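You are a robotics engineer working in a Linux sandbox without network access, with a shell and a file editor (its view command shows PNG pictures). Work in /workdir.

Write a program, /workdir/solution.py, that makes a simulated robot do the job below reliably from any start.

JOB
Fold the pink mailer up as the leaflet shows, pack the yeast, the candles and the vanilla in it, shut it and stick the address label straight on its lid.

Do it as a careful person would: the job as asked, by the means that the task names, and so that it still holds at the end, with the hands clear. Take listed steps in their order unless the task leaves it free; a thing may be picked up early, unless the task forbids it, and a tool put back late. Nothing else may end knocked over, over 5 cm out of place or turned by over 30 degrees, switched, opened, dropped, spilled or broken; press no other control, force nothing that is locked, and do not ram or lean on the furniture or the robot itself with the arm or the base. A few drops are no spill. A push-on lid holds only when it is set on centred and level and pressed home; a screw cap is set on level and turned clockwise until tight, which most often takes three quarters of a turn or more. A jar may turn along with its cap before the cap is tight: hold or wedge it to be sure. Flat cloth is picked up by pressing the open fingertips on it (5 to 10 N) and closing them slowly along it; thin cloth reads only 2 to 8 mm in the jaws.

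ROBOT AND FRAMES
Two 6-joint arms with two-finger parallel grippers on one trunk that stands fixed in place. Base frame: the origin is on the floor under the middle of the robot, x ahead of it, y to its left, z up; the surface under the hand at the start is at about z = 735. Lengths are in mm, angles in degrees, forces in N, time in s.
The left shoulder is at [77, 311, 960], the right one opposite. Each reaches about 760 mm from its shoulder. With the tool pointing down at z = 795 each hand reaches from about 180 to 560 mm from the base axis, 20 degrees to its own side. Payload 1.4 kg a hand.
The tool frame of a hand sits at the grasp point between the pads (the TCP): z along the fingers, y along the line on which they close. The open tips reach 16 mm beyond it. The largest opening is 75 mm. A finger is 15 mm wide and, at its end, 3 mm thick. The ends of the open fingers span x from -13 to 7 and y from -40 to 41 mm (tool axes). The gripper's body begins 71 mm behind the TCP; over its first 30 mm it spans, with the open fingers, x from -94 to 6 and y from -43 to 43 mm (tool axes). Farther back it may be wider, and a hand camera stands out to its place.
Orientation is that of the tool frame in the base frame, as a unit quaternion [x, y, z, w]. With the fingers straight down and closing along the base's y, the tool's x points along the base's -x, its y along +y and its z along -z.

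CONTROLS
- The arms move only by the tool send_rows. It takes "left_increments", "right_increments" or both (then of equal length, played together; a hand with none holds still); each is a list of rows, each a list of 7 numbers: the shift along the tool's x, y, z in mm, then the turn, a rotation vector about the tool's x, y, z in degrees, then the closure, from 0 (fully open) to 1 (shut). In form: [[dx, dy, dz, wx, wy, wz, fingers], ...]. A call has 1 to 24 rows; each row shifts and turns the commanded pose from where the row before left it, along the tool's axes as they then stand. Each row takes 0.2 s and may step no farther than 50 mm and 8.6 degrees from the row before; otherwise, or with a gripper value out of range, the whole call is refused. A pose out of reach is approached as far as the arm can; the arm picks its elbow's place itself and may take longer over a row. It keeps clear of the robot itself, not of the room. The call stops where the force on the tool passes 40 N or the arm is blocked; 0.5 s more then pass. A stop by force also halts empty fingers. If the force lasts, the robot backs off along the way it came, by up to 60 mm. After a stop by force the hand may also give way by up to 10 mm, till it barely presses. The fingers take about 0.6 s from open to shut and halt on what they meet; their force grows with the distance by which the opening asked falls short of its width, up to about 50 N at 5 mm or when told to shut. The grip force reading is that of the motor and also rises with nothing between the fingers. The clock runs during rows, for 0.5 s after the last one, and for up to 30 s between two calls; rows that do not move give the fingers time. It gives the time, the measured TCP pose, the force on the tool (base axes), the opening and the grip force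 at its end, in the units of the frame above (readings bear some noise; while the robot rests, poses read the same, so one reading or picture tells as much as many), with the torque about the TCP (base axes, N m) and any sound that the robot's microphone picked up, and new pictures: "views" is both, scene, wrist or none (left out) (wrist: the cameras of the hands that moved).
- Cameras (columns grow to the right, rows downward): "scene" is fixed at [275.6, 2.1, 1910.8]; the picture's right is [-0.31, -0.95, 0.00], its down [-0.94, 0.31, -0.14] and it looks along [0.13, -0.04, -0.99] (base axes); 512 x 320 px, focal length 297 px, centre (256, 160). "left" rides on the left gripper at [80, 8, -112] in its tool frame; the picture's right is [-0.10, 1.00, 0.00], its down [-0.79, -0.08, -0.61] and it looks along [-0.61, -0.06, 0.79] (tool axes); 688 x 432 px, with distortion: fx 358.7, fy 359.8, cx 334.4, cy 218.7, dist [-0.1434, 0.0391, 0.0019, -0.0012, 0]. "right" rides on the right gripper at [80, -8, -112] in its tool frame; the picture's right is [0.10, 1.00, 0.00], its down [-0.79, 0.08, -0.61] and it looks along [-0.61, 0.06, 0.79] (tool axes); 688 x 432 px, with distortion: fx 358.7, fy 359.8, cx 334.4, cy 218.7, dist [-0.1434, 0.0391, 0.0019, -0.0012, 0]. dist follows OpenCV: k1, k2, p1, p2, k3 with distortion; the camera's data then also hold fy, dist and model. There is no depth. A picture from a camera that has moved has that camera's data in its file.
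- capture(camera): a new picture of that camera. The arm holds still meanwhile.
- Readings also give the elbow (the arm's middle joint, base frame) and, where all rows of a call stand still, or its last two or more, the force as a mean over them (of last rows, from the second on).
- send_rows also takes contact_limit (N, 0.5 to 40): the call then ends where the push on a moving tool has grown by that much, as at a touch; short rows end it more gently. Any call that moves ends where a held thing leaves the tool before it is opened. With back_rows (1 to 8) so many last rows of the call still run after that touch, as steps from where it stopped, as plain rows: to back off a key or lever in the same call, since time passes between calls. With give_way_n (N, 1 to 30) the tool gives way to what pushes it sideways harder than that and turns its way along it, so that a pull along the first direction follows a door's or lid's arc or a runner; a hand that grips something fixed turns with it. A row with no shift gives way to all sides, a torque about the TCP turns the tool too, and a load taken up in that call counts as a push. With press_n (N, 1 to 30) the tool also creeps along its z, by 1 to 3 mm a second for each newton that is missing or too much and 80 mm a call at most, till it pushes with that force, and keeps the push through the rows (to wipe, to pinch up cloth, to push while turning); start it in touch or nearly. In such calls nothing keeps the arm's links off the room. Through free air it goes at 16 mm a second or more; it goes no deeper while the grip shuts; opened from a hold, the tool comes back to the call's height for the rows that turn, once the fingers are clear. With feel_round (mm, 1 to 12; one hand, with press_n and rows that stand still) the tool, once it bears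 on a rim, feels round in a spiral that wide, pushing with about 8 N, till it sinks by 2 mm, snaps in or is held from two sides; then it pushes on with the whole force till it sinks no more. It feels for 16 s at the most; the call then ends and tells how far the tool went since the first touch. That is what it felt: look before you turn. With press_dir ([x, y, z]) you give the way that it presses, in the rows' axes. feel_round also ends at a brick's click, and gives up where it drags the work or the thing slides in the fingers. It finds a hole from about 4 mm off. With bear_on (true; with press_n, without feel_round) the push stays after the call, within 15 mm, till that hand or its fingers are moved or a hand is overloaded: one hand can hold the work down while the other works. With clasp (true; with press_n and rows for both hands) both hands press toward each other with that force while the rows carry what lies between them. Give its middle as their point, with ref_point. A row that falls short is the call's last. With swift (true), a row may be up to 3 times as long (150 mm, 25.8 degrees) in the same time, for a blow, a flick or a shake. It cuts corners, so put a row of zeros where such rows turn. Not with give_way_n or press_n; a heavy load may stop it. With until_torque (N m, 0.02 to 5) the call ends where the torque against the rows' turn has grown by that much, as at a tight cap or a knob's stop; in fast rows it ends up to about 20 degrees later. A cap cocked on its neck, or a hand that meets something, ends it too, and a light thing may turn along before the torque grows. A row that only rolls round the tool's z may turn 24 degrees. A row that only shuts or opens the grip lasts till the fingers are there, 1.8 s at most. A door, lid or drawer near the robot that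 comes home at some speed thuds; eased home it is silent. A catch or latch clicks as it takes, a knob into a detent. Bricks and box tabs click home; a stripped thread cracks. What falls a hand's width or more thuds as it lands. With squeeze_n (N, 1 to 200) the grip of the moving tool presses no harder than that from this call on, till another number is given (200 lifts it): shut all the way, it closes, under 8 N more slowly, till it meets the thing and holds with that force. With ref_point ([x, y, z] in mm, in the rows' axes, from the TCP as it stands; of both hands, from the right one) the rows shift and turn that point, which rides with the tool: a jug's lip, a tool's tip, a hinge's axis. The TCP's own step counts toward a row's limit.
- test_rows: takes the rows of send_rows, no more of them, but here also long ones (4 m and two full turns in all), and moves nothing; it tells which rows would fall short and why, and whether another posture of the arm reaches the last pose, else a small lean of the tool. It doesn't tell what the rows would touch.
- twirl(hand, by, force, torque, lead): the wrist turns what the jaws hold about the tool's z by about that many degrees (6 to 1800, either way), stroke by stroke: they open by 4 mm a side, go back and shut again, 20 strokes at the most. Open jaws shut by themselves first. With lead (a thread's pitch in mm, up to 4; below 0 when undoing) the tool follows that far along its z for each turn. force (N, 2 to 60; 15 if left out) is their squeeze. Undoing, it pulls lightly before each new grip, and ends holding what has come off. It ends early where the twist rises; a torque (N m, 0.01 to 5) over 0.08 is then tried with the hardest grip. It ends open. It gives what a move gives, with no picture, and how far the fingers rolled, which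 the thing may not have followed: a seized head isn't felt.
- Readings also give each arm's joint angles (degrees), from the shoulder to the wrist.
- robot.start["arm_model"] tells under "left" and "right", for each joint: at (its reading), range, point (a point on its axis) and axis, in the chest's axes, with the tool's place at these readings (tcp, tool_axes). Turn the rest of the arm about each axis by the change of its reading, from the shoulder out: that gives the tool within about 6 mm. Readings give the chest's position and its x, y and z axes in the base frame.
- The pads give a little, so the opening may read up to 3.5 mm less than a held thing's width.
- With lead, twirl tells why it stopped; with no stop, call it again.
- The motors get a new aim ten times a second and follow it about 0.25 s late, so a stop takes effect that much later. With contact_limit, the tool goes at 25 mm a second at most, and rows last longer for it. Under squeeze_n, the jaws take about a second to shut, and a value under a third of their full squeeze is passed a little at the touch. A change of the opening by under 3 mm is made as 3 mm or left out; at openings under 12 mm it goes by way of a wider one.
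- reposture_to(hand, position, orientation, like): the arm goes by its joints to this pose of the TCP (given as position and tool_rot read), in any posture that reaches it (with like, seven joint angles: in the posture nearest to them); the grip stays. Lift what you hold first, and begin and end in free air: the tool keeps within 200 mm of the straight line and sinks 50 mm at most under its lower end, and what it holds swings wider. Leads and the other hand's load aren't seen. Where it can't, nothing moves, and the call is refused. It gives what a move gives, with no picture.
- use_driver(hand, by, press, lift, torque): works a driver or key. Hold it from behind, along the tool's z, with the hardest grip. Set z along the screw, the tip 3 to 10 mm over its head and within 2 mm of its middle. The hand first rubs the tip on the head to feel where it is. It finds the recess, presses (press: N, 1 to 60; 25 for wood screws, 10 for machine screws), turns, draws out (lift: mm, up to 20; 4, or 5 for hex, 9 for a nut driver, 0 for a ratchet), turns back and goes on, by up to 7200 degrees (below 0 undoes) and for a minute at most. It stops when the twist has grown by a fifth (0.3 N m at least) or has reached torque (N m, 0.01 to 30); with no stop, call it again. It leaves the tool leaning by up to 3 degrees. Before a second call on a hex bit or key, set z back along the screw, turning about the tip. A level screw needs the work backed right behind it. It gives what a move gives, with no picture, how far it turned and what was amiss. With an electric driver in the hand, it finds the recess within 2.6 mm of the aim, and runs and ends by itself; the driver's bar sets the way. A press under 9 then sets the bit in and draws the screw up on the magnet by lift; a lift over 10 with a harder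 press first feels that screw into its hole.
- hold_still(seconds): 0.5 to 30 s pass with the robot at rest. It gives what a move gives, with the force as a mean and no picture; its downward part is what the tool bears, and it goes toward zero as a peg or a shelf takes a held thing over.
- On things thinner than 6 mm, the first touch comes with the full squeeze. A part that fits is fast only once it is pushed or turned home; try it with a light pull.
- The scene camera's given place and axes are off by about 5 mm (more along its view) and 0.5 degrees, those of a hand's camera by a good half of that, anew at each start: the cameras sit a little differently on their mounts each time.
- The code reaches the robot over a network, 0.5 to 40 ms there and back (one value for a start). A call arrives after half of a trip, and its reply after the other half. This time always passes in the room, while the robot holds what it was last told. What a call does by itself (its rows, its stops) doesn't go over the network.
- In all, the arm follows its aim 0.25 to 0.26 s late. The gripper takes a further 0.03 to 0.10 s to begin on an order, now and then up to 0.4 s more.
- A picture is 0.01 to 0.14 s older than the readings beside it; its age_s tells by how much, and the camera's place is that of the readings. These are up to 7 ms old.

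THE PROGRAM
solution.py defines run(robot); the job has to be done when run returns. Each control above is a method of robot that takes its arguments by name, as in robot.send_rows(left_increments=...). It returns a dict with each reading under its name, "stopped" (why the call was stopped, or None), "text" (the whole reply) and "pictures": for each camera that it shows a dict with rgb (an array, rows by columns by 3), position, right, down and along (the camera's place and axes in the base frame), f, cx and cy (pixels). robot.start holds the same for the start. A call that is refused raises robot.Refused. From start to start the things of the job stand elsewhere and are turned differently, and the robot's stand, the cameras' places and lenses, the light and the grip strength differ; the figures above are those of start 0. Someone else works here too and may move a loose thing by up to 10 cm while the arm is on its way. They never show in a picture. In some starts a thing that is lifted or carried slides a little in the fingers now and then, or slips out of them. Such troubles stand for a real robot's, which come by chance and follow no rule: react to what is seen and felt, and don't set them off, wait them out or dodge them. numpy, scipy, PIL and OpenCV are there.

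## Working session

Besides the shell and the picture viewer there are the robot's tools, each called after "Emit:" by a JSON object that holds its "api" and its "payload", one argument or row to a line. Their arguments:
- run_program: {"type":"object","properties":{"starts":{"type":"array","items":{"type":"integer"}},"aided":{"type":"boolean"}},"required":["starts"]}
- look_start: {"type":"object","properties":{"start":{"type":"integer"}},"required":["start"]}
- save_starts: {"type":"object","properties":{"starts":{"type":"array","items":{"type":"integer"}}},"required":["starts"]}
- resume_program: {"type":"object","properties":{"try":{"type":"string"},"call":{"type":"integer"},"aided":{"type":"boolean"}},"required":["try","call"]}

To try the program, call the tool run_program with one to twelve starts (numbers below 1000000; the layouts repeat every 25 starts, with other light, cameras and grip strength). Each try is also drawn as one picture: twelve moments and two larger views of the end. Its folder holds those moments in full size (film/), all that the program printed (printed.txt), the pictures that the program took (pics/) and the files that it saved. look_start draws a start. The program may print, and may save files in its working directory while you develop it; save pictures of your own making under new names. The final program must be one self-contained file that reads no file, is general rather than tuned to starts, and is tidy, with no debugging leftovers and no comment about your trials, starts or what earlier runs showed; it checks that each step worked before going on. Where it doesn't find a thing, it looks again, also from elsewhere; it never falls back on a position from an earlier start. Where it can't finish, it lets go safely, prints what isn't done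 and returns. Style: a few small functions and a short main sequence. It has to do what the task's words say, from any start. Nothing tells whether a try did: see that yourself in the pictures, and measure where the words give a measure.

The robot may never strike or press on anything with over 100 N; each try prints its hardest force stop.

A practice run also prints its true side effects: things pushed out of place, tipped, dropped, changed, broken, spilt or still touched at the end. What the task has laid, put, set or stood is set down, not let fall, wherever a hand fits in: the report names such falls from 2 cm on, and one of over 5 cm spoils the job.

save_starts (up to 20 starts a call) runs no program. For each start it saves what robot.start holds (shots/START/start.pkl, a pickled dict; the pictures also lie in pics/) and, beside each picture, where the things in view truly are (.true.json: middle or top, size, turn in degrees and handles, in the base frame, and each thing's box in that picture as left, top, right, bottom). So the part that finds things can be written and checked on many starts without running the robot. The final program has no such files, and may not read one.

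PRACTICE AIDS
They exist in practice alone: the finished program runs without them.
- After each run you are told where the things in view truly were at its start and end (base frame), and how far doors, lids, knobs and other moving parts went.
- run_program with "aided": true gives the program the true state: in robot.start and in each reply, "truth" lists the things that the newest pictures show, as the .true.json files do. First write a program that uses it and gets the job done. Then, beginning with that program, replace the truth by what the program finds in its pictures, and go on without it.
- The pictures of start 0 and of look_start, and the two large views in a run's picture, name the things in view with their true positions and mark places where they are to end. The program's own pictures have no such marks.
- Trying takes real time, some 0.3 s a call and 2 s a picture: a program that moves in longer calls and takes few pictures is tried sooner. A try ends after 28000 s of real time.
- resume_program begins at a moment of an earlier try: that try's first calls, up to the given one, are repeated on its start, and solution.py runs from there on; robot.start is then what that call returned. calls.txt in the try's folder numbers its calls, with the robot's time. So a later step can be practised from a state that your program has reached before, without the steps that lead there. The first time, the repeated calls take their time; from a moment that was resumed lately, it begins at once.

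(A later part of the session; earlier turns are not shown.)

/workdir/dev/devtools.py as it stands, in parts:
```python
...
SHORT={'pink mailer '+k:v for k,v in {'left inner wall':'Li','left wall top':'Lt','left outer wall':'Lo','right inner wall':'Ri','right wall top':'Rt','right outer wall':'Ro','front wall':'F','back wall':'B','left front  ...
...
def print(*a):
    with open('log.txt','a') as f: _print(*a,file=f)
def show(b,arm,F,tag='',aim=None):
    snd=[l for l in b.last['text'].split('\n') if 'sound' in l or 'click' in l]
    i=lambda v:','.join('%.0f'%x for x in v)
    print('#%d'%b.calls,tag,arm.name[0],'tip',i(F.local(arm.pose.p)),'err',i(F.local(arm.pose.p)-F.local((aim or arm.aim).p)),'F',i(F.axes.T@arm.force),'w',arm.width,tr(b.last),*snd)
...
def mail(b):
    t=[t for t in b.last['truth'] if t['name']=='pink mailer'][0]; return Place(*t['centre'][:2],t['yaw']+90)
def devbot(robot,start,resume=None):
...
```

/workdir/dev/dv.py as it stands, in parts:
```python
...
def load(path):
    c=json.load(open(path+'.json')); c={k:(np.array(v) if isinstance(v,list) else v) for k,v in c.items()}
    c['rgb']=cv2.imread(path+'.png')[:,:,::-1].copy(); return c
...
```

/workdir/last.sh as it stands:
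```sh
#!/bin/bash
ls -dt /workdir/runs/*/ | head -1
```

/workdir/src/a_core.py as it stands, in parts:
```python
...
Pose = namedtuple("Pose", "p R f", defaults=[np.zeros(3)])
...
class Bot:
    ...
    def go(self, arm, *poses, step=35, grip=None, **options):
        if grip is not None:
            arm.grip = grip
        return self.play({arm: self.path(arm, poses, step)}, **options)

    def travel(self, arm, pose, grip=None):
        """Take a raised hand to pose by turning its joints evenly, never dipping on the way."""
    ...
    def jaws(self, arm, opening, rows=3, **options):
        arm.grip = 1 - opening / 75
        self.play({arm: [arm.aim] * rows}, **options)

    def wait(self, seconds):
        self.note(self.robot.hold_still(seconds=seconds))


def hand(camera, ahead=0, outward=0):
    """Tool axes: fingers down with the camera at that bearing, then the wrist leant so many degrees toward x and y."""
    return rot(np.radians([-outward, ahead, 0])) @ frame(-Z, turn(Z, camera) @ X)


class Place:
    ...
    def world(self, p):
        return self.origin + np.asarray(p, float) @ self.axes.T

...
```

```bash
cd /workdir && cat src/d_fold.py && cat dev/devtools.py && cat dev/e14.py && cat dev/e15.py && cat mk.sh
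```

```text
def rise(bot, arm, height=170):
    """Take the load off a hand and lift it straight up."""
    p, R, _ = arm.aim
    arm.bias *= 0
    bot.go(arm, Pose(p + 6 * Z, R), Pose(vec(p[0], p[1], max(p[2] + 10, TABLE + height)), R))


def park(bot, arm):
    rise(bot, arm)
    arm.use()
    bot.travel(arm, Pose(vec(330, arm.side * 340, TABLE + 200), DOWN))


def hold(bot, arm, box, spot, R, force=20, height=130):
    """Press the mailer to the table with closed fingers."""
    arm.use()
    side, at = box.toward(arm), vec(*spot, CARD)
    bot.travel(arm, side(at + height * Z, R), grip=1)
    bot.go(arm, side(at + 15 * Z, R))
    bot.go(arm, side(at, R), side(at, R, -force * Z), step=5)


def crease(bot, arm, box, hinge, out, length, R, angle, squeeze):
    """Break a flat panel's crease: one finger presses by the hinge, the other grips the free edge, and the hand rolls."""
    side, out = box.toward(arm), vec(*out, 0)
    axis, press = np.cross(out, Z), -23 * Z
    inner = -arm.side * np.sign(R[:, 1] @ out)
    opening = min(75, length + 6)
    pivot, level = vec(*hinge, CARD) + out * (length - opening), turn(axis, -2.5) @ R
    arm.use(inner * (opening / 2 + 3))
    bot.travel(arm, side(pivot + 100 * Z, level), grip=1 - opening / 75)
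    bot.land(arm, side(pivot + 8 * Z, level))
    bot.go(arm, side(pivot, level), side(pivot, level, press), step=4)
    bot.jaws(arm, length - 9, rows=5, squeeze_n=10)
    show(bot, arm, side, 'pinched')
    arm.use(inner * (arm.width / 2 + 4.5))
    pivot[:2] = side.local(arm.aim.p)[:2]
    bot.go(arm, side(pivot, turn(axis, 2) @ R, press), step=3)
    rolled = turn(axis, angle) @ R
    bot.go(arm, side(pivot, rolled, press), step=4, squeeze_n=squeeze)
    bot.wait(2)
    show(bot, arm, side, 'rolled')
    held = arm.width > length - 8
    rolled = turn(axis, 0.7 * (angle - 14)) @ R
    bot.go(arm, side(pivot, rolled, press), side(pivot + 3 * Z, rolled), step=5)
    bot.go(arm, side(pivot + 3 * Z - 25 * rolled[:, 2], rolled), step=8, grip=1 - min(75, length + 5) / 75, squeeze_n=200)
    bot.go(arm, side(pivot + 110 * Z, R))
    arm.use()
    return held


# How a fingertip pushes each panel round. A row gives, for one angle of the fold: the tip's place on the flat
# blank and its distance behind the panel, the hand's bearing and leans, the push, and the jaws' opening.
STROKES = {
    "back": [(10, 262, 60, 26, 180, -33, 46, 0.3, 0), (45, 258, 60, 24, 180, -30, 48, 1.2, 0),
             (70, 272, 60, 16, 180, -20, 48, 1.3, 0), (90, 270, 60, 7, 180, -12, 50, 1.3, 0), (140, 270, 60, 4, 180, 0, 50, 1.4, 0)],
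    "front": [(12, -128, 60, 12, 90, -20, 25, 0, 0), (22, -126, 60, 15, 90, -20, 25, 0.5, 0), (45, -119, 60, 12, 90, -20, 25, 3.5, 0),
              (70, -111, 60, 7, 90, -21, 25, 4, 0), (90, -110, 60, 3.5, 90, -22, 25, 4.5, 0), (132, -110, 60, 3, 90, -14, 25, 5, 0), (150, -112, 60, 3, 90, -8, 22, 11, 0)],
    "back ear": [(-15, 90, 140, 8, 195, -10, 48, 0, 0), (20, 90, 139, 4, 200, -10, 48, 2, 0),
                 (90, 90, 137, 4, 220, -25, 42, 2, 0), (150, 90, 139, 2, 240, -38, 28, 2, 0), (160, 90, 140, 2, 244, -38, 25, 2, 0)],
    "side": [(14, -10, 237, 12, 180, -20, 25, 0, 0), (22, -10, 234, 16, 180, -20, 25, 0.3, 0), (52, -10, 226, 10, 180, -21, 22, 1.2, 0),
             (82, -10, 224, 4, 180, -22, 15, 1.3, 0), (97, -10, 224, 4, 180, -29, 10, 1.3, 72), (128, -10, 224, 4, 180, -29, 14, 2, 72),
             (154, -10, 224, 3, 180, -29, 22, 3, 72), (167, -10, 224, 2, 180, -29, 24, 3, 62), (180, -10, 223, 1, 180, -29, 22, 3.5, 59),
             (213, -10, 222, 0, 180, -29, 10, 5, 50), (240, -10, 224, 0, 180, -29, 2, 4, 38), (255, -10, 224, 0, 180, -29, -2, 2, 27),
             (270, -10, 224, 0, 180, -29, -2, 0, 14)],
}


def stroke_pose(side, name, folds, angle):
    """The hand's pose and opening at one angle of a stroke."""
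    keys = np.array(STROKES[name])
    u, v, behind, bearing, ahead, outward, push, opening = (np.interp(angle, keys[:, 0], k) for k in keys.T[1:])
    if name == "back":
        R, t = lift({"back": angle, "lid": min(8, angle / 6)}, "flap")
    elif name == "side":
        outer = np.interp(angle, (22, 52, 128), (0, 17, 90))
        top = np.interp(angle, (22, 52, 213, 270), (0, 9, 13, 70))
        R, t = lift({("outer", 1): outer, ("top", 1): top, ("inner", 1): angle - outer - top}, ("inner", 1))
    else:
        panel = name if name in PANELS else (name, 1)
        R, t = lift({**folds, panel: angle}, panel)
    tool = hand(bearing, ahead, outward)
    tip = R @ vec(u, v, -behind) + t + tool[:, 1] * np.sign(tool[1, 1]) * opening / 2
    tip[2] = max(tip[2], 8)
    pull = np.interp(angle, (110, 140, 215, 250), (0, 2, 2, 0)) if name == "side" else 0
    return side(tip, tool, push * R[:, 2] - pull * Y), opening


def stroke(bot, arm, box, name, folds, start, top, away):
    """Come in from `away` and push a panel round from start to top degrees."""
    side = box.toward(arm)
    arm.use()
    p, R, _ = stroke_pose(side, name, folds, start)[0]
    near = p + side.axes @ away
    bot.travel(arm, Pose(vec(*near[:2], max(near[2] + 10, TABLE + 130)), R), grip=1)
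    bot.go(arm, Pose(near + 25 * Z, R))
    bot.go(arm, Pose(near, R), Pose(p, R), step=9)
    arm.sync()
    for angle in [*np.linspace(start, top, round((top - start) / 13) + 1)[1:], top, top]:
        pose, opening = stroke_pose(side, name, folds, angle)
        for _ in range(3):
            bot.go(arm, pose, step=12, grip=1 - opening / 75, squeeze_n=10)
            lag = (pose.p - arm.pose.p) @ pose.f / max(0.1, norm(pose.f))
            arm.sync()
            show(bot, arm, side, '%s %d' % (name, angle), pose)
            if lag < 4:
                break
        else:
            return False
    return True


def relax(bot, arm, box, name, folds, top, away):
    """Let a panel spring back gently and leave it."""
    side = box.toward(arm)
    angles = np.linspace(top, 0.7 * (top - 20) - 15, 7)[1:]
    poses = [stroke_pose(side, name, folds, angle)[0] for angle in angles]
    arm.bias *= 0
    bot.go(arm, *[Pose(p, R, f * share) for (p, R, f), share in zip(poses, (0.8, 0.6, 0.4, 0.2, 0, 0))], step=12)
    bot.go(arm, Pose(poses[-1].p + side.axes @ away, poses[-1].R))
    show(bot, arm, side, name + ' left')


def turn_ear(bot, arm, box):
    """Take a front ear by its top edge and turn it in well past square."""
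    side = box.toward(arm)

    def at(angle, above=0):
        R, t = lift({"front": 87, ("front ear", 1): angle}, ("front ear", 1))
        tool = lift({"front": 87, ("front ear", 1): max(angle, 30)}, ("front ear", 1))[0] @ turn(Z, 10) @ frame(X, -Y)
        return side(R @ vec(-114, 126, CARD / 2) + t + above * Z, tool)

    arm.use()
    bot.travel(arm, at(0, 90), grip=0.2)
    bot.land(arm, at(0), 35 * Z)
    bot.go(arm, at(30), at(30), at(30), step=6, grip=1, squeeze_n=20)
    show(bot, arm, side, 'gripped')
    bot.go(arm, *map(at, range(45, 157, 10)))
    bot.wait(4)
    show(bot, arm, side, 'turned')
    bot.go(arm, *map(at, (135, 115, 95)))
    bot.jaws(arm, 22, squeeze_n=200)
    bot.go(arm, at(95, 40), at(95, 100))
    show(bot, arm, side, 'ear left')


def anchor(bot, arm, box, back):
    """Pull the back wall upright by one of its ears, and hold the mailer down by it."""
    side = box.toward(arm)

    def at(wall, ear, above=0, press=0):
        R, t = lift({"back": wall, ("back ear", 1): ear}, ("back ear", 1))
        tool = hand(180, 48 - wall, 0)
        return side(R @ vec(98, 136, CARD / 2) + t - above * tool[:, 2], tool, -press * Z)

    arm.use()
    bot.travel(arm, at(back, 78, 110), grip=0.35)
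    bot.land(arm, at(back, 78), 35 * Z)
    bot.jaws(arm, 0, squeeze_n=40)
    show(bot, arm, side, 'gripped')
    bot.go(arm, at(90, 88, press=4), at(91, 88, press=14), step=4)
    show(bot, arm, side, 'anchored')


np.set_printoptions(precision=1, suppress=True, linewidth=200)
import pickle
CAL={17:([0.64, -1.38, 0.35, 2.76, 1.33, 1.82, 13.4, 0.74, -2.9, -1.93, -1.04, 6.13, -0.33, 0.16, -0.17],[0.01, -0.99, 0.49, -0.9, 1.29, 0.34, -1.77, 3.43, 1.72, -2.59, -0.48, 4.91, 0.05, 0.04, -0.02])}
SHORT={'pink mailer '+k:v for k,v in {'left inner wall':'Li','left wall top':'Lt','left outer wall':'Lo','right inner wall':'Ri','right wall top':'Rt','right outer wall':'Ro','front wall':'F','back wall':'B','left front ear':'eLF','right front ear':'eRF','left back ear':'eLB','right back ear':'eRB','lid':'lid','left lid wing':'wL','right lid wing':'wR','lid flap':'flap'}.items()}
def tr(reply):
    o=[]
    for t in reply.get('truth') or []:
        if 'now' in t and abs(t['now'])>1.9: o.append('%s=%.0f'%(SHORT.get(t['name'],t['name']),t['now']))
        elif t['name']=='pink mailer': o.insert(0,'M%d,%d,%d y%.0f t%s'%(*t['centre'],t['yaw']+90,t['tilt']))
    return ' '.join(o[:1]+sorted(o[1:]))
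_print=print
def print(*a):
    with open('log.txt','a') as f: _print(*a,file=f)
def show(b,arm,F,tag='',aim=None):
    snd=[l for l in b.last['text'].split('\n') if 'sound' in l or 'click' in l]
    i=lambda v:','.join('%.0f'%x for x in v)
    print('#%d'%b.calls,tag,arm.name[0],'tip',i(F.local(arm.pose.p)),'err',i(F.local(arm.pose.p)-F.local((aim or arm.aim).p)),'F',i(F.axes.T@arm.force),'w',arm.width,tr(b.last),*snd)
BOT=[]
KEEP=('q_sent','q_aim','push','bias','lag','grip','point','cal')
def mail(b):
    t=[t for t in b.last['truth'] if t['name']=='pink mailer'][0]; return Place(*t['centre'][:2],t['yaw']+90)
def devbot(robot,start,resume=None):
    class Shim: pass
    s=Shim(); s.start=pickle.load(open('/workdir/shots/%d/start.pkl'%start,'rb'))
    b=Bot(s); b.left.cal,b.right.cal=map(np.array,CAL[start]); b.note(robot.start)
    states={}; b.calls=0
    if resume:
        states=pickle.load(open('/workdir/runs/%s/state.pkl'%resume,'rb')); t=robot.start['time_s']
        k=min(states,key=lambda k:abs(k-t)); print('resume',t,k); b.calls=states[k][2]
        for a,d in zip(b.arms,states[k]): a.__dict__.update({k:np.copy(v)[()] for k,v in d.items()}); a.grip=float(a.grip)
        states={j:v for j,v in states.items() if j<=k}
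    class Count:
        def __getattr__(s,n):
            b.calls+=1; return getattr(robot,n)
    b.robot=Count(); note=b.note
    def rec(r):
        note(r); states[r['time_s']]=[{k:np.copy(getattr(a,k))[()] for k in KEEP} for a in b.arms]+[b.calls,r.get('truth')]; pickle.dump(states,open('state.pkl','wb'))
    b.note=rec; BOT.append(b)
    return b
def ang(b,n):
    v=[t['now'] for t in b.last['truth'] if SHORT.get(t['name'])==n]
    return v[0] if v else None
def run(robot):
    b=devbot(robot,17,resume='038_start17'); L,R=b.arms
    M=mail(b)
    stroke(b,R,M,'back',{},32,136,vec(0,40,0)); b.wait(5); relax(b,R,M,'back',{},136,vec(0,60,20))
    F={'back':69}
    for a,h in((L,R),(R,L)):
        rise(b,L,200); rise(b,R,200); b.travel(a,Pose(vec(400,a.side*260,930),DOWN))
        hold(b,h,mail(b),(0,22),hand(90,0,30),height=170); M=mail(b)
        stroke(b,a,M,'back ear',F,-15,157,vec(5,45,35)); b.wait(4); relax(b,a,M,'back ear',F,157,vec(0,30,40)); rise(b,a)
    anchor(b,R,mail(b),66); rise(b,L)
    turn_ear(b,L,mail(b))
    M=mail(b)
    if not stroke(b,L,M,'side',{},14,240,vec(0,25,0)): return
    P=stroke_pose(M,'side',{},262)[0]; b.go(L,P,P,P,P,P,step=4,grip=1,squeeze_n=25); show(b,L,M,'pinch')
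    b.jaws(L,0,squeeze_n=45); show(b,L,M,'pinch')
    b.wait(2); show(b,L,M,'pinch')
    L.bias*=0
    b.jaws(L,40,squeeze_n=200); show(b,L,M,'open'); b.wait(2); show(b,L,M,'open')
def run(robot):
    b=devbot(robot,17,resume='040_start17'); L,R=b.arms
    M=mail(b)
    for w in(11,14,17):
        b.jaws(L,w,rows=5,squeeze_n=200); show(b,L,M,'open %d'%w)
        b.wait(1.5); show(b,L,M,'wait')
    for c in('left','right'): robot.capture(camera=c)
cat src/a_core.py src/b_blank.py src/d_fold.py dev/devtools.py dev/$1.py > solution.py
```

```bash
cd /workdir; ls dev; cat dev/dry.py; tail -30 runs/041_start17/log.txt; cat runs/040_start17/log.txt | tail -20
```

```text
ba.py
ba2.py
calfit.py
calmodel.py
devtools.py
dry.py
dv.py
e1.py
e10.py
e11.py
e12.py
e13.py
e14.py
e15.py
e2.py
e3.py
e4.py
e5.py
e6.py
e7.py
e8.py
e9.py
geo.py
kin.py
lib0.py
"""dry run of solution.py: python3 dev/dry.py RUN CALL [x y heading]"""
import sys,pickle,os,re,numpy as np
os.makedirs('/workdir/tmp/dry',exist_ok=True); os.chdir('/workdir/tmp/dry'); open('log.txt','w').close()
G={}; exec(compile(open('/workdir/solution.py').read(),'solution.py','exec'),G)
run,call=sys.argv[1],int(sys.argv[2]); start=int(run.split('start')[1])
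st=pickle.load(open('/workdir/shots/%d/start.pkl'%start,'rb'))
states=pickle.load(open('/workdir/runs/%s/state.pkl'%run,'rb')) if call else {}
t0=[k for k in states if states[k][2]==call][0] if call else 0.
truth=[dict(name='pink mailer',centre=[float(sys.argv[3]),float(sys.argv[4]),736],yaw=float(sys.argv[5])-90,tilt=0)] if len(sys.argv)>3 else states[t0][3]
arms=[G['Arm'](n,st) for n in('left','right')]; low={}
class Fake:
    class Refused(Exception): pass
    t=t0
    def reply(s,qs,grips):
        r=dict(time_s=s.t,stopped=None,text='',truth=truth,pictures={})
        for a,q,g in zip(arms,qs,grips):
            p,R=a.chain(q)[:2]; k=a.name+'_'
            r.update({k+'joint angles':list(np.insert(q,2,0)),k+'tool_rot':G['Rotation'].from_matrix(R).as_quat(),k+'position':p-R@G['TIP'],k+'wrist_force':[0,0,0],k+'gripper_width':round(max(2.5,75*(1-g)),1)})
        return r
    def step(s,dt):
        s.t+=dt; b=G['BOT'][0]; return s.reply([a.q_aim for a in b.arms],[a.grip for a in b.arms])
    def send_rows(s,**k): return s.step(.5+.2*len(k.get('left_increments') or k['right_increments']))
    def hold_still(s,seconds): return s.step(seconds)
f=Fake(); f.start=f.reply([d['q_aim'] for d in states[t0][:2]],[0,0]) if call else {**st,'truth':truth}
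G['run'](f); print('dry ok, t=%.0f calls %d'%(f.t,G['BOT'][0].calls))
resume 414.4 414.4
#220 open 11 l tip 21,93,17 err -4,-1,2 F -1,-2,33 w 10.4 M425,-31,736 y2 t0 B=91 Li=110 Lo=90 Lt=69 eLF=90 eRB=87 eRF=-13
#221 wait l tip 21,93,17 err -4,-1,2 F -1,-1,34 w 10.4 M425,-31,736 y2 t0 B=91 Li=110 Lo=90 Lt=69 eLF=90 eRB=87 eRF=-13
#222 open 14 l tip 21,91,17 err -4,-3,2 F 1,-3,30 w 14.0 M425,-31,736 y2 t0 B=91 Li=110 Lo=90 Lt=70 eLF=90 eRB=87 eRF=-13
#223 wait l tip 21,91,17 err -4,-3,2 F 1,-3,31 w 14.0 M425,-31,736 y2 t0 B=91 Li=109 Lo=90 Lt=70 eLF=90 eRB=87 eRF=-13
#224 open 17 l tip 21,90,17 err -4,-4,2 F 0,-3,32 w 16.7 M425,-31,736 y2 t0 B=91 Li=109 Lo=90 Lt=70 eLF=90 eRB=87 eRF=-13
#225 wait l tip 21,90,17 err -4,-4,2 F 1,-3,31 w 16.7 M425,-31,736 y2 t0 B=91 Li=109 Lo=90 Lt=70 eLF=90 eRB=87 eRF=-13
#218 press 26 l tip 26,94,19 err -3,-1,4 F -3,1,30 w 8.5 M425,-31,736 y2 t0 B=91 Li=120 Lo=90 Lt=60 eLB=90 eLF=90 eRB=87 eRF=-13
#219 wait l tip 26,94,19 err -3,-1,4 F -3,0,29 w 8.5 M425,-31,736 y2 t0 B=91 Li=119 Lo=90 Lt=60 eLB=90 eLF=90 eRB=87 eRF=-13
time_s: 414.4
left_position: [421.6, 61.4, 760.3]
left_tool_rot: [-0.002, 0.929, 0.003, 0.369]
left_wrist_force: [-3.0, 0.3, 29.2]
left_mean force: [-3.05, 0.33, 29.62]
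left_torque: [-0.14, -0.22, -0.11]
left_gripper_width: 8.5
left_grasp_force: 34.3
left_joint angles: [40.6, 35.8, 0.0, 121.3, -12.5, 116.8, 32.1]
left_elbow: [192.0, 186.1, 1173.7]
right_position: [429.4, -130.1, 769.6]
right_tool_rot: [-0.049, 0.939, 0.014, 0.339]
right_wrist_force: [2.9, 0.0, 10.1]
right_mean force: [2.26, -0.03, 10.26]
right_torque: [0.2, -0.06, -0.03]
right_gripper_width: 2.3
right_grasp_force: 36.1
right_j
```

View /workdir/runs/041_start17/pics/276_left.png

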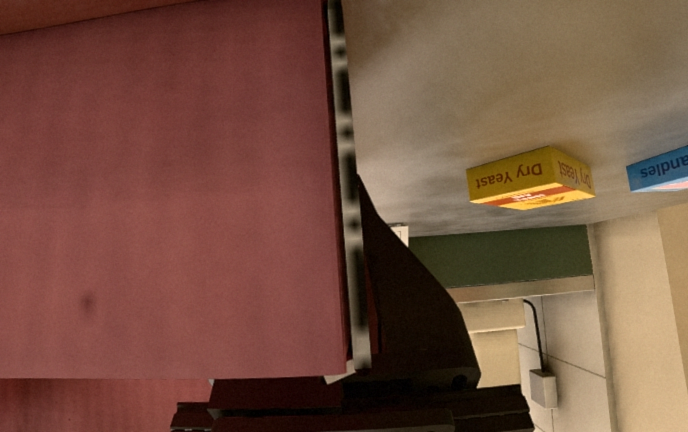

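View /workdir/runs/041_start17/pics/277_right.png

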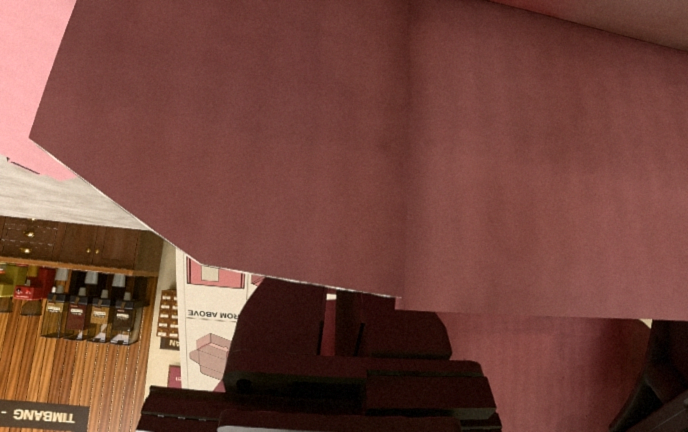

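```bash
cd /workdir && cat > dev/e15.py <<'EOF'
def run(robot):
    b=devbot(robot,17,resume='041_start17'); L,R=b.arms
    M=mail(b)
    b.jaws(L,30,rows=5,squeeze_n=200); show(b,L,M,'open 30')
    p,Q,f=L.aim
    for s in(.6,.3,0):
        b.go(L,Pose(p,Q,f*s)); b.wait(1); show(b,L,M,'unload %.1f'%s)
    L.bias*=0
    b.go(L,Pose(p+10*Z,Q)); b.wait(2); show(b,L,M,'up')
    b.go(L,Pose(p+100*Z,Q)); b.wait(2); show(b,L,M,'up')
    b.travel(L,Pose(M.world([20,40,110]),hand(180,0,0)))
    for c in('left',): robot.capture(camera=c)
EOF
sh mk.sh e15; python3 dev/dry.py 041_start17 226
```

```text
Traceback (most recent call last):
  File "/workdir/dev/dry.py", line 8, in <module>
    t0=[k for k in states if states[k][2]==call][0] if call else 0.
       ~~~~~~~~~~~~~~~~~~~~~~~~~~~~~~~~~~~~~~~~~^^^
IndexError: list index out of range
```

Emit:
{"api": "resume_program", "payload": {
  "try": "041_start17",
  "call": 226,
  "aided": true
}}

```text
start 17: the program ran to its end; ended at 446 s after 13 calls; force stops 0; side effects: mo box right back ear is still touched; mo box lid is still touched; picture: runs/042_start17/film.png
truly, at the start (base frame, mm): pink mailer middle [386.0, -38.0, 736.0], turned -91.0 degrees; yeast middle [507.0, 184.0, 745.0], turned 140.0 degrees; pink mailer inside top [390.0, -38.0, 738.0], turned -91.0 degrees; candles middle [479.0, 285.0, 744.0], turned 82.0 degrees; vanilla middle [474.0, 392.0, 744.0], turned 102.0 degrees; address label middle [432.0, -404.0, 810.0], turned -98.0 degrees; pink mailer left inner wall middle [389.0, 170.0, 736.0], turned to 0.0 degrees (shut 90.0, open 0.0); pink mailer left wall top middle [388.0, 133.0, 736.0], turned to 0.0 degrees (shut 90.0, open 0.0); pink mailer left outer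 wall middle [388.0, 95.0, 736.0], turned to 0.0 degrees (shut 90.0, open 0.0); pink mailer left front ear middle [293.0, 86.0, 736.0], turned to -0.0 degrees (shut 90.0, open 0.0); pink mailer left back ear middle [482.0, 83.0, 736.0], turned to 0.0 degrees (shut 90.0, open 0.0); label feeder middle [472.0, -409.0, 772.0], turned -98.0 degrees; pink mailer left lid wing middle [578.0, 72.0, 736.0], turned to 0.0 degrees (shut 90.0, open 0.0); pink mailer front wall middle [290.0, -37.0, 736.0], turned to 0.0 degrees (shut 90.0, open 0.0); pink mailer back wall middle [482.0, -40.0, 736.0], turned to -0.0 degrees (shut 90.0, open 0.0); pink mailer right inner wall middle [383.0, -246.0, 736.0], turned to 0.0 degrees (shut 90.0, open 0.0)
truly, at the end (base frame, mm): pink mailer middle [469.0, -14.0, 737.0], turned -113.0 degrees; yeast middle [511.0, 185.0, 745.0], turned 140.0 degrees; pink mailer inside top [472.0, -15.0, 738.0], turned -113.0 degrees; candles middle [479.0, 285.0, 744.0], turned 82.0 degrees; vanilla middle [474.0, 392.0, 744.0], turned 102.0 degrees; address label middle [432.0, -404.0, 810.0], turned -98.0 degrees; pink mailer right back ear middle [460.0, -127.0, 769.0], turned to 62.5 degrees (shut 90.0, open 0.0); pink mailer right outer wall middle [417.0, -136.0, 737.0], turned to 0.2 degrees (shut 90.0, open 0.0); pink mailer right wall top middle [402.0, -171.0, 737.0], turned to 0.2 degrees (shut 90.0, open 0.0); pink mailer right front ear middle [357.0, -99.0, 769.0], turned to -13.4 degrees (shut 90.0, open 0.0); pink mailer right inner wall middle [389.0, -204.0, 749.0], turned to 20.7 degrees (shut 90.0, open 0.0); pink mailer front wall middle [410.0, 11.0, 771.0], turned to 86.8 degrees (shut 90.0, open 0.0); pink mailer lid middle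 [527.0, -39.0, 866.0], turned to -6.8 degrees (shut 90.0, open 0.0); pink mailer right lid wing middle [483.0, -143.0, 866.0], turned to -0.0 degrees (shut 90.0, open 0.0); pink mailer left inner wall middle [510.0, 86.0, 805.0], turned to 79.0 degrees (shut 90.0, open 0.0); pink mailer left front ear middle [472.0, 88.0, 772.0], turned to 88.9 degrees (shut 90.0, open 0.0)
truly, parts that move: pink mailer left inner wall turns from 90 (shut) to 0 (open) degrees: 0 at the start, 0 to 119.2 on the way, 79 at the end; pink mailer left wall top turns from 90 (shut) to 0 (open) degrees: 0 at the start, 0 to 69.7 on the way, 52.2 at the end; pink mailer left outer wall turns from 90 (shut) to 0 (open) degrees: 0 at the start, 0 to 90.4 on the way, 88.9 at the end; pink mailer left front ear turns from 90 (shut) to 0 (open) degrees: -0 at the start, -0 to 89.9 on the way, 88.9 at the end; pink mailer left back ear turns from 90 (shut) to 0 (open) degrees: 0 at the start, 0 to 0 on the way, 0 at the end; pink mailer left lid wing turns from 90 (shut) to 0 (open) degrees: 0 at the start, -1.7 to 0 on the way, -1.6 at the end; pink mailer front wall turns from 90 (shut) to 0 (open) degrees: 0 at the start, 0 to 86.8 on the way, 86.8 at the end; pink mailer back wall turns from 90 (shut) to 0 (open) degrees: -0 at the start, -0 to 92.2 on the way, 92.2 at the end
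```

```bash
cd /workdir && cat $(./last.sh)/log.txt; ls $(./last.sh)/pics | tail -3
```

```text
resume 425.3 425.3
#226 open 30 l tip 21,84,17 err -5,-11,2 F 1,-6,29 w 29.3 M425,-31,736 y2 t0 B=91 Li=109 Lo=90 Lt=70 Ri=21 eLF=90 eRF=-13
#228 unload 0.6 l tip 22,86,22 err -3,-9,7 F -0,-4,20 w 29.5 M425,-31,736 y2 t0 B=91 Li=109 Lo=90 Lt=70 Ri=21 eLF=90 eRF=-13
#230 unload 0.3 l tip 25,86,23 err -0,-9,8 F -1,-2,12 w 29.5 M425,-31,736 y2 t0 B=91 Li=109 Lo=90 Lt=70 Ri=21 eLF=90 eRF=-13
#232 unload 0.0 l tip 30,91,26 err 5,-4,11 F 0,-1,0 w 29.9 M425,-31,736 y2 t0 B=91 Li=106 Lo=89 Lt=55 eLF=90 eRF=-13
#234 up l tip 30,91,27 err 5,-4,2 F -1,-0,-1 w 29.9 M425,-31,736 y2 t0 B=91 Li=106 Lo=89 Lt=55 eLF=90 eRF=-13
#236 up l tip 26,96,111 err 1,1,-4 F 0,-2,-0 w 29.9 M425,-31,736 y2 t0 Li=101 Lo=89 Lt=52 eLF=89 eRF=-13
290_left.json
290_left.png
```

```bash
cd /workdir && cat > dev/e15.py <<'EOF'
def run(robot):
    b=devbot(robot,17,resume='041_start17'); L,R=b.arms
    M=mail(b)
    for s in(4,7,10,14,20,30,45):
        b.jaws(L,0,rows=8,squeeze_n=s); show(b,L,M,'squeeze %d'%s)
        print([ (SHORT.get(t['name']),t['now']) for t in b.last['truth'] if SHORT.get(t['name'],'')[:1]=='L'])
    b.jaws(L,12,rows=8,squeeze_n=200); show(b,L,M,'open')
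EOF
sh mk.sh e15; grep -n "" runs/041_start17/calls.txt | tail -12 | cut -c1-150
```

```text
217:217 409.1 s send_rows
218:218 410.5 s send_rows
219:219 411.9 s send_rows
220:220 414.4 s hold_still
221:221 416.0 s send_rows
222:222 418.0 s hold_still
223:223 419.6 s send_rows
224:224 421.7 s hold_still
225:225 423.3 s send_rows
226:226 425.3 s hold_still
227:227 425.4 s capture
228:228 425.4 s capture
```

Emit:
{"api": "resume_program", "payload": {
  "try": "041_start17",
  "call": 222,
  "aided": true
}}

```text
start 17: the program ran to its end; ended at 435 s after 8 calls; force stops 0; side effects: mo box right back ear is still touched; mo box left side is still touched; mo box left roll is still touched; picture: runs/043_start17/film.png
truly, at the start (base frame, mm): pink mailer middle [386.0, -38.0, 736.0], turned -91.0 degrees; yeast middle [507.0, 184.0, 745.0], turned 140.0 degrees; pink mailer inside top [390.0, -38.0, 738.0], turned -91.0 degrees; candles middle [479.0, 285.0, 744.0], turned 82.0 degrees; vanilla middle [474.0, 392.0, 744.0], turned 102.0 degrees; address label middle [432.0, -404.0, 810.0], turned -98.0 degrees; pink mailer left inner wall middle [389.0, 170.0, 736.0], turned to 0.0 degrees (shut 90.0, open 0.0); pink mailer left wall top middle [388.0, 133.0, 736.0], turned to 0.0 degrees (shut 90.0, open 0.0); pink mailer left outer wall middle [388.0, 95.0, 736.0], turned to 0.0 degrees (shut 90.0, open 0.0); pink mailer left front ear middle [293.0, 86.0, 736.0], turned to -0.0 degrees (shut 90.0, open 0.0); pink mailer left back ear middle [482.0, 83.0, 736.0], turned to 0.0 degrees (shut 90.0, open 0.0); label feeder middle [472.0, -409.0, 772.0], turned -98.0 degrees; pink mailer left lid wing middle [578.0, 72.0, 736.0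], turned to 0.0 degrees (shut 90.0, open 0.0); pink mailer front wall middle [290.0, -37.0, 736.0], turned to 0.0 degrees (shut 90.0, open 0.0); pink mailer back wall middle [482.0, -40.0, 736.0], turned to -0.0 degrees (shut 90.0, open 0.0); pink mailer right inner wall middle [383.0, -246.0, 736.0], turned to 0.0 degrees (shut 90.0, open 0.0)
truly, at the end (base frame, mm): pink mailer middle [425.0, -31.0, 736.0], turned -88.0 degrees; yeast middle [511.0, 185.0, 745.0], turned 140.0 degrees; pink mailer inside top [429.0, -31.0, 738.0], turned -88.0 degrees; candles middle [479.0, 285.0, 744.0], turned 82.0 degrees; vanilla middle [474.0, 392.0, 744.0], turned 102.0 degrees; address label middle [432.0, -404.0, 810.0], turned -98.0 degrees; pink mailer left outer wall middle [422.0, 68.0, 771.0], turned to 89.8 degrees (shut 90.0, open 0.0); pink mailer left inner wall middle [422.0, 61.0, 774.0], turned to 109.1 degrees (shut 90.0, open 0.0); pink mailer left wall top middle [422.0, 64.0, 807.0], turned to 69.6 degrees (shut 90.0, open 0.0); pink mailer left front ear middle [386.0, 63.0, 771.0], turned to 89.6 degrees (shut 90.0, open 0.0); pink mailer right outer wall middle [428.0, -164.0, 737.0], turned to 0.3 degrees (shut 90.0, open 0.0); pink mailer right front ear middle [358.0, -154.0, 769.0], turned to -13.4 degrees (shut 90.0, open 0.0); pink mailer right wall top middle [429.0, -202.0, 737.0], turned to 0.2 degrees (shut 90.0, open 0.0); pink mailer back wall middle [485.0, -29.0, 771.0], turned to 91.2 degrees (shut 90.0, open 0.0); pink mailer right lid wing middle [488.0, -142.0, 866.0], turned to -0.0 degrees (shut 90.0, open 0.0); pink mailer right inner wall middle [430.0, -236.0, 749.0], turned to 20.7 degrees (shut 90.0, open 0.0)
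truly, parts that move: pink mailer left inner wall turns from 90 (shut) to 0 (open) degrees: 0 at the start, 0 to 119.2 on the way, 109.1 at the end; pink mailer left wall top turns from 90 (shut) to 0 (open) degrees: 0 at the start, 0 to 69.6 on the way, 69.6 at the end; pink mailer left outer wall turns from 90 (shut) to 0 (open) degrees: 0 at the start, 0 to 90.4 on the way, 89.8 at the end; pink mailer left front ear turns from 90 (shut) to 0 (open) degrees: -0 at the start, -0 to 89.9 on the way, 89.6 at the end; pink mailer left back ear turns from 90 (shut) to 0 (open) degrees: 0 at the start, 0 to 0 on the way, 0 at the end; pink mailer left lid wing turns from 90 (shut) to 0 (open) degrees: 0 at the start, -1.7 to 0 on the way, -1.7 at the end; pink mailer front wall turns from 90 (shut) to 0 (open) degrees: 0 at the start, 0 to 0 on the way, 0 at the end; pink mailer back wall turns from 90 (shut) to 0 (open) degrees: -0 at the start, -0 to 91.3 on the way, 91.2 at the end
```

```bash
cd /workdir && cat $(./last.sh)/log.txt
```

```text
resume 418.0 418.0
#222 squeeze 4 l tip 21,94,17 err -4,-1,2 F -2,1,35 w 8.6 M425,-31,736 y2 t0 B=91 Li=110 Lo=90 Lt=70 Ri=21 eLF=90 eRF=-13
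[('Lo', 90.0), ('Li', 110.5), ('Lt', 69.6)]
#223 squeeze 7 l tip 21,94,17 err -4,-1,2 F -2,1,34 w 8.6 M425,-31,736 y2 t0 B=91 Li=110 Lo=90 Lt=70 Ri=21 eLF=90 eRF=-13
[('Lo', 90.0), ('Li', 110.5), ('Lt', 69.6)]
#224 squeeze 10 l tip 21,94,17 err -4,-1,2 F -1,-0,32 w 8.6 M425,-31,736 y2 t0 B=91 Li=110 Lo=90 Lt=70 Ri=21 eLF=90 eRF=-13
[('Lo', 90.0), ('Li', 110.5), ('Lt', 69.6)]
#225 squeeze 14 l tip 21,94,17 err -4,-1,2 F -2,-0,33 w 8.6 M425,-31,736 y2 t0 B=91 Li=110 Lo=90 Lt=70 Ri=21 eLF=90 eRF=-13
[('Lo', 90.0), ('Li', 110.5), ('Lt', 69.6)]
#226 squeeze 20 l tip 21,94,17 err -4,-1,2 F -2,-0,33 w 8.6 M425,-31,736 y2 t0 B=91 Li=110 Lo=90 Lt=70 Ri=21 eLF=90 eRF=-13
[('Lo', 90.0), ('Li', 110.5), ('Lt', 69.6)]
#227 squeeze 30 l tip 21,94,17 err -4,-1,2 F -1,-1,32 w 8.6 M425,-31,736 y2 t0 B=91 Li=110 Lo=90 Lt=70 Ri=21 eLF=90 eRF=-13
[('Lo', 90.0), ('Li', 110.5), ('Lt', 69.6)]
#228 squeeze 45 l tip 21,94,17 err -4,-1,2 F -2,2,34 w 8.6 M425,-31,736 y2 t0 B=91 Li=110 Lo=90 Lt=70 Ri=21 eLF=90 eRF=-13
[('Lo', 90.0), ('Li', 110.5), ('Lt', 69.6)]
#229 open l tip 21,93,17 err -5,-2,2 F -1,-1,31 w 11.3 M425,-31,736 y2 t0 B=91 Li=109 Lo=90 Lt=70 Ri=21 eLF=90 eRF=-13
```

```bash
cd /workdir && python3 -c "
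import pickle
s=pickle.load(open('runs/043_start17/state.pkl','rb'))
k=max(s)
for t in s[k][3]:
    if 'left' in t['name'] or t['name']=='pink mailer' or 'inside' in t['name']: print(t)
"; ls runs/005_start17/pics | head -60; sed -n 1,60p dev/calfit.py; cat dev/dv.py
```

```text
{'name': 'pink mailer', 'centre': [425.0, -31.0, 736.0], 'size': [196.0, 123.0, 3.0], 'yaw': -88.0, 'tilt': 0, 'foot_top_z': [735.0, 738.0]}
{'name': 'pink mailer inside', 'top': [429.0, -31.0, 738.0], 'size': [152.0, 96.0], 'yaw': -88.0}
{'name': 'pink mailer left outer wall', 'centre': [422.0, 68.0, 771.0], 'moves': 'turns', 'axis': [1.0, 0.03, 0.0], 'pivot': [422.0, 68.0, 736.0], 'now': 89.8, 'shut_open': [90.0, 0.0]}
{'name': 'pink mailer left inner wall', 'centre': [422.0, 61.0, 774.0], 'handles': [[422.0, 60.0, 748.0]], 'moves': 'turns', 'axis': [1.0, 0.03, 0.0], 'pivot': [422.0, 61.0, 808.0], 'now': 109.1, 'shut_open': [90.0, 0.0]}
{'name': 'pink mailer left wall top', 'centre': [422.0, 64.0, 807.0], 'moves': 'turns', 'axis': [1.0, 0.03, 0.0], 'pivot': [422.0, 68.0, 806.0], 'now': 69.6, 'shut_open': [90.0, 0.0]}
{'name': 'pink mailer left front ear', 'centre': [386.0, 63.0, 771.0], 'handles': [[408.0, 64.0, 768.0]], 'moves': 'turns', 'axis': [0.05, 0.0, -1.0], 'pivot': [359.0, 62.0, 772.0], 'now': 89.6, 'shut_open': [90.0, 0.0]}
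000_left.json
000_left.png
000_right.json
000_right.png
000_scene.json
000_scene.png
003_left.json
003_left.png
005_left.json
005_left.png
006_left.json
006_left.png
008_left.json
008_left.png
009_left.json
009_left.png
011_left.json
011_left.png
012_left.json
012_left.png
014_left.json
014_left.png
015_left.json
015_left.png
016_left.json
016_left.png
018_left.json
018_left.png
019_left.json
019_left.png
021_left.json
021_left.png
022_left.json
022_left.png
024_left.json
024_left.png
026_left.json
026_left.png
027_left.json
027_left.png
029_left.json
029_left.png
030_left.json
030_left.png
031_left.json
031_left.png
033_left.json
033_left.png
035_left.json
035_left.png
038_right.json
038_right.png
039_right.json
039_right.png
041_right.json
041_right.png
042_right.json
042_right.png
044_right.json
044_right.png
import sys,pickle; sys.path.insert(0,'/workdir/dev')
from kin import *; from dv import *
from scipy.ndimage import map_coordinates
from scipy.optimize import least_squares
half=[(-130.5,12),(-130.5,95),(-128,97),(-126,127),(-112,152.5),(-66,152.5),(-63,152.5),(-63,167),(-58.5,167),(-55.5,241),(55.5,241),(58.5,167),(63,167),(63,152.5),(66,152.5),(112,152.5),(126,127),(128,97),(131,93),(138,108.5),(147,120),(156,129),(183,146.5),(221,146.5),(241.5,88),(248,87.5),(250,82.3),(290,82.3),(304,76.5),(310.5,62)]
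poly=np.array(half+[(x,-y) for x,y in half[::-1]])
def samples(poly,step=6):
    P=[];T=[]
    for a,b in zip(poly,np.roll(poly,-1,0)):
        L=np.linalg.norm(b-a)
        if L<13 or (abs(a[0]+130.5)<1 and a[1]*b[1]<0): continue
        n=int(L/step)
        for s in (np.arange(n)+1)/(n+1): P.append(a+(b-a)*s); T.append((b-a)/L)
    P=np.array(P);T=np.array(T); N=np.stack([-T[:,1],T[:,0]],1)
    return np.c_[P,np.zeros(len(P))],np.c_[N,np.zeros(len(P))]
SP,SN=samples(poly)
def pinkness(rgb):
    r=cv2.GaussianBlur(rgb.astype('f4'),(0,0),0.7); return (r[...,0]+r[...,2]-2*r[...,1])/(r.sum(2)+60), r.max(2)
def moved(c,d,piv):
    c=dict(c); R=rot(d[3:]/300); c['position']=piv+R@(c['position']-piv)+d[:3]
    for k in('right','down','along'): c[k]=R@c[k]
    return c
def fit(c,P,N,piv):
    m,br=pinkness(c['rgb']); d=np.zeros(6)
    for rng_,sc in [(40,14),(30,8),(20,4),(10,2),(5,1),(4,.7),(4,.7)]:
        cc=moved(c,d,piv); uv=proj(cc,P); n=proj(cc,P+N)-uv
        t=proj(cc,P+np.cross(N,[0,0,1]))-uv; t/=np.linalg.norm(t,axis=1)[:,None]; n-=t*(n*t).sum(1)[:,None]; n/=np.linalg.norm(n,axis=1)[:,None]
        V=P-cc['position']; ok=(V@cc['along']>0.62*np.linalg.norm(V,axis=1))&(uv>3).all(1)&(uv<np.array(m.shape[::-1])-4).all(1)
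        s=np.arange(-rng_-4,rng_+4.1,0.5); G=uv[:,None]+n[:,None]*s[None,:,None]
        M=map_coordinates(m,[G[...,1],G[...,0]],order=1,mode='nearest'); B=map_coordinates(br,[G[...,1],G[...,0]],order=1,mode='constant')
        g=(M[:,6:-10]-M[:,10:-6])*(B[:,16:]>90)*(B[:,:-16]>90)*(M[:,:-16]-M[:,16:]>0.06); s=s[8:-8]
        k=(g*np.exp(-.5*(s/rng_)**2)).argmax(1); i=np.arange(len(k)); ok&=(g[i,k]>0.04)&(k>0)&(k<len(s)-1)
        w=np.maximum(g-0.5*g[i,k][:,None],0)*(abs(s[None]-s[k][:,None])<2.1); off=(w*s).sum(1)/(w.sum(1)+1e-9)
        Q=(uv+n*off[:,None])[ok]
        f=lambda d:((proj(moved(c,d,piv),P[ok])-Q)*n[ok]).sum(1)
        for _ in range(4):
            r=f(d); Jm=np.stack([(f(d+e*.1)-r)*10 for e in np.eye(6)],1); W=1/(1+(r/sc)**2)/sc**2
            H=Jm.T@(Jm*W[:,None]); pr=np.diag(1/np.r_[6,6,6,18,18,18]**2)*(1 if sc<3 else 4)
            d=d-np.linalg.solve(H+pr,Jm.T@(W*r)+pr@d)
    r=f(d); return d,(abs(r)<1).sum(),ok.sum(),np.sqrt(np.diag(np.linalg.inv(H+pr))),(np.nonzero(ok)[0],Q,n[ok],{k:v for k,v in c.items() if k!="rgb"})
if __name__=='__main__':
    run=sys.argv[1]; st,log=pickle.load(open(f'runs/{run}/cal.pkl','rb')); m=[t for t in st['truth'] if t['name']=='pink mailer'][0]
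    R=rz(m['yaw']+90); P=SP@R.T+np.r_[m['centre'][:2],738]; N=SN@R.T; out=[]; ims=[]
    for h,p,Rc,r in log:
        c=r['pictures'][h]; pm=np.array(r[h+'_position']); d,ni,no,sd,H=fit(c,P,N,pm)
        Rm=Rot.from_quat(r[h+'_tool_rot']).as_matrix(); q=np.array(r[h+'_joint angles'])[J]
        ch=Chain(st['arm_model'][h]); pf,Rf=ch.fk(q)[:2]
        print(h[0],q.round(0),'dp',d[:3],'drot',np.degrees(d[3:]/300),'tool',Rm.T@np.degrees(d[3:]/300),ni,no,'sd %.1f'%sd[:3].max(),'fk %.1f'%np.linalg.norm(pf-pm))
        out.append((h,q,pm,Rm,d,H,ni,no))
        im=c['rgb'][:,:,::-1].copy()
        for u in proj(moved(c,d,pm),P): 
            if abs(u).max()<2000: cv2.circle(im,tuple(np.int32(u+.5)),2,(255,0,0),-1)
        ims.append(cv2.resize(im,None,fx=.4,fy=.4,interpolation=cv2.INTER_AREA))
    pickle.dump((st["arm_model"],out,m),open(f'tmp/{run}.fit','wb'))
    cv2.imwrite('tmp/a.png',np.vstack([np.hstack(ims[i*6:i*6+6]) for i in (0,1,4,5)]))
import cv2,numpy as np,json
def load(path):
    c=json.load(open(path+'.json')); c={k:(np.array(v) if isinstance(v,list) else v) for k,v in c.items()}
    c['rgb']=cv2.imread(path+'.png')[:,:,::-1].copy(); return c
def truth(i):
    T={}
    for c in ['scene','right','left']:
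        for t in json.load(open(f'/workdir/shots/{i}/pics/000_{c}.true.json'))['things']: T[t['name']]=t
    return T
def proj(c,P):
    P=P-c['position']; z=P@c['along']; x=P@c['right']/z; y=P@c['down']/z
    if 'dist' in c:
        k1,k2,p1,p2,k3=c['dist']; r=x*x+y*y; s=1+k1*r+k2*r*r
        x,y=x*s+2*p1*x*y+p2*(r+2*x*x), y*s+p1*(r+2*y*y)+2*p2*x*y
    return np.stack([c['cx']+c['f']*x,c['cy']+c.get('fy',c['f'])*y],-1)
```

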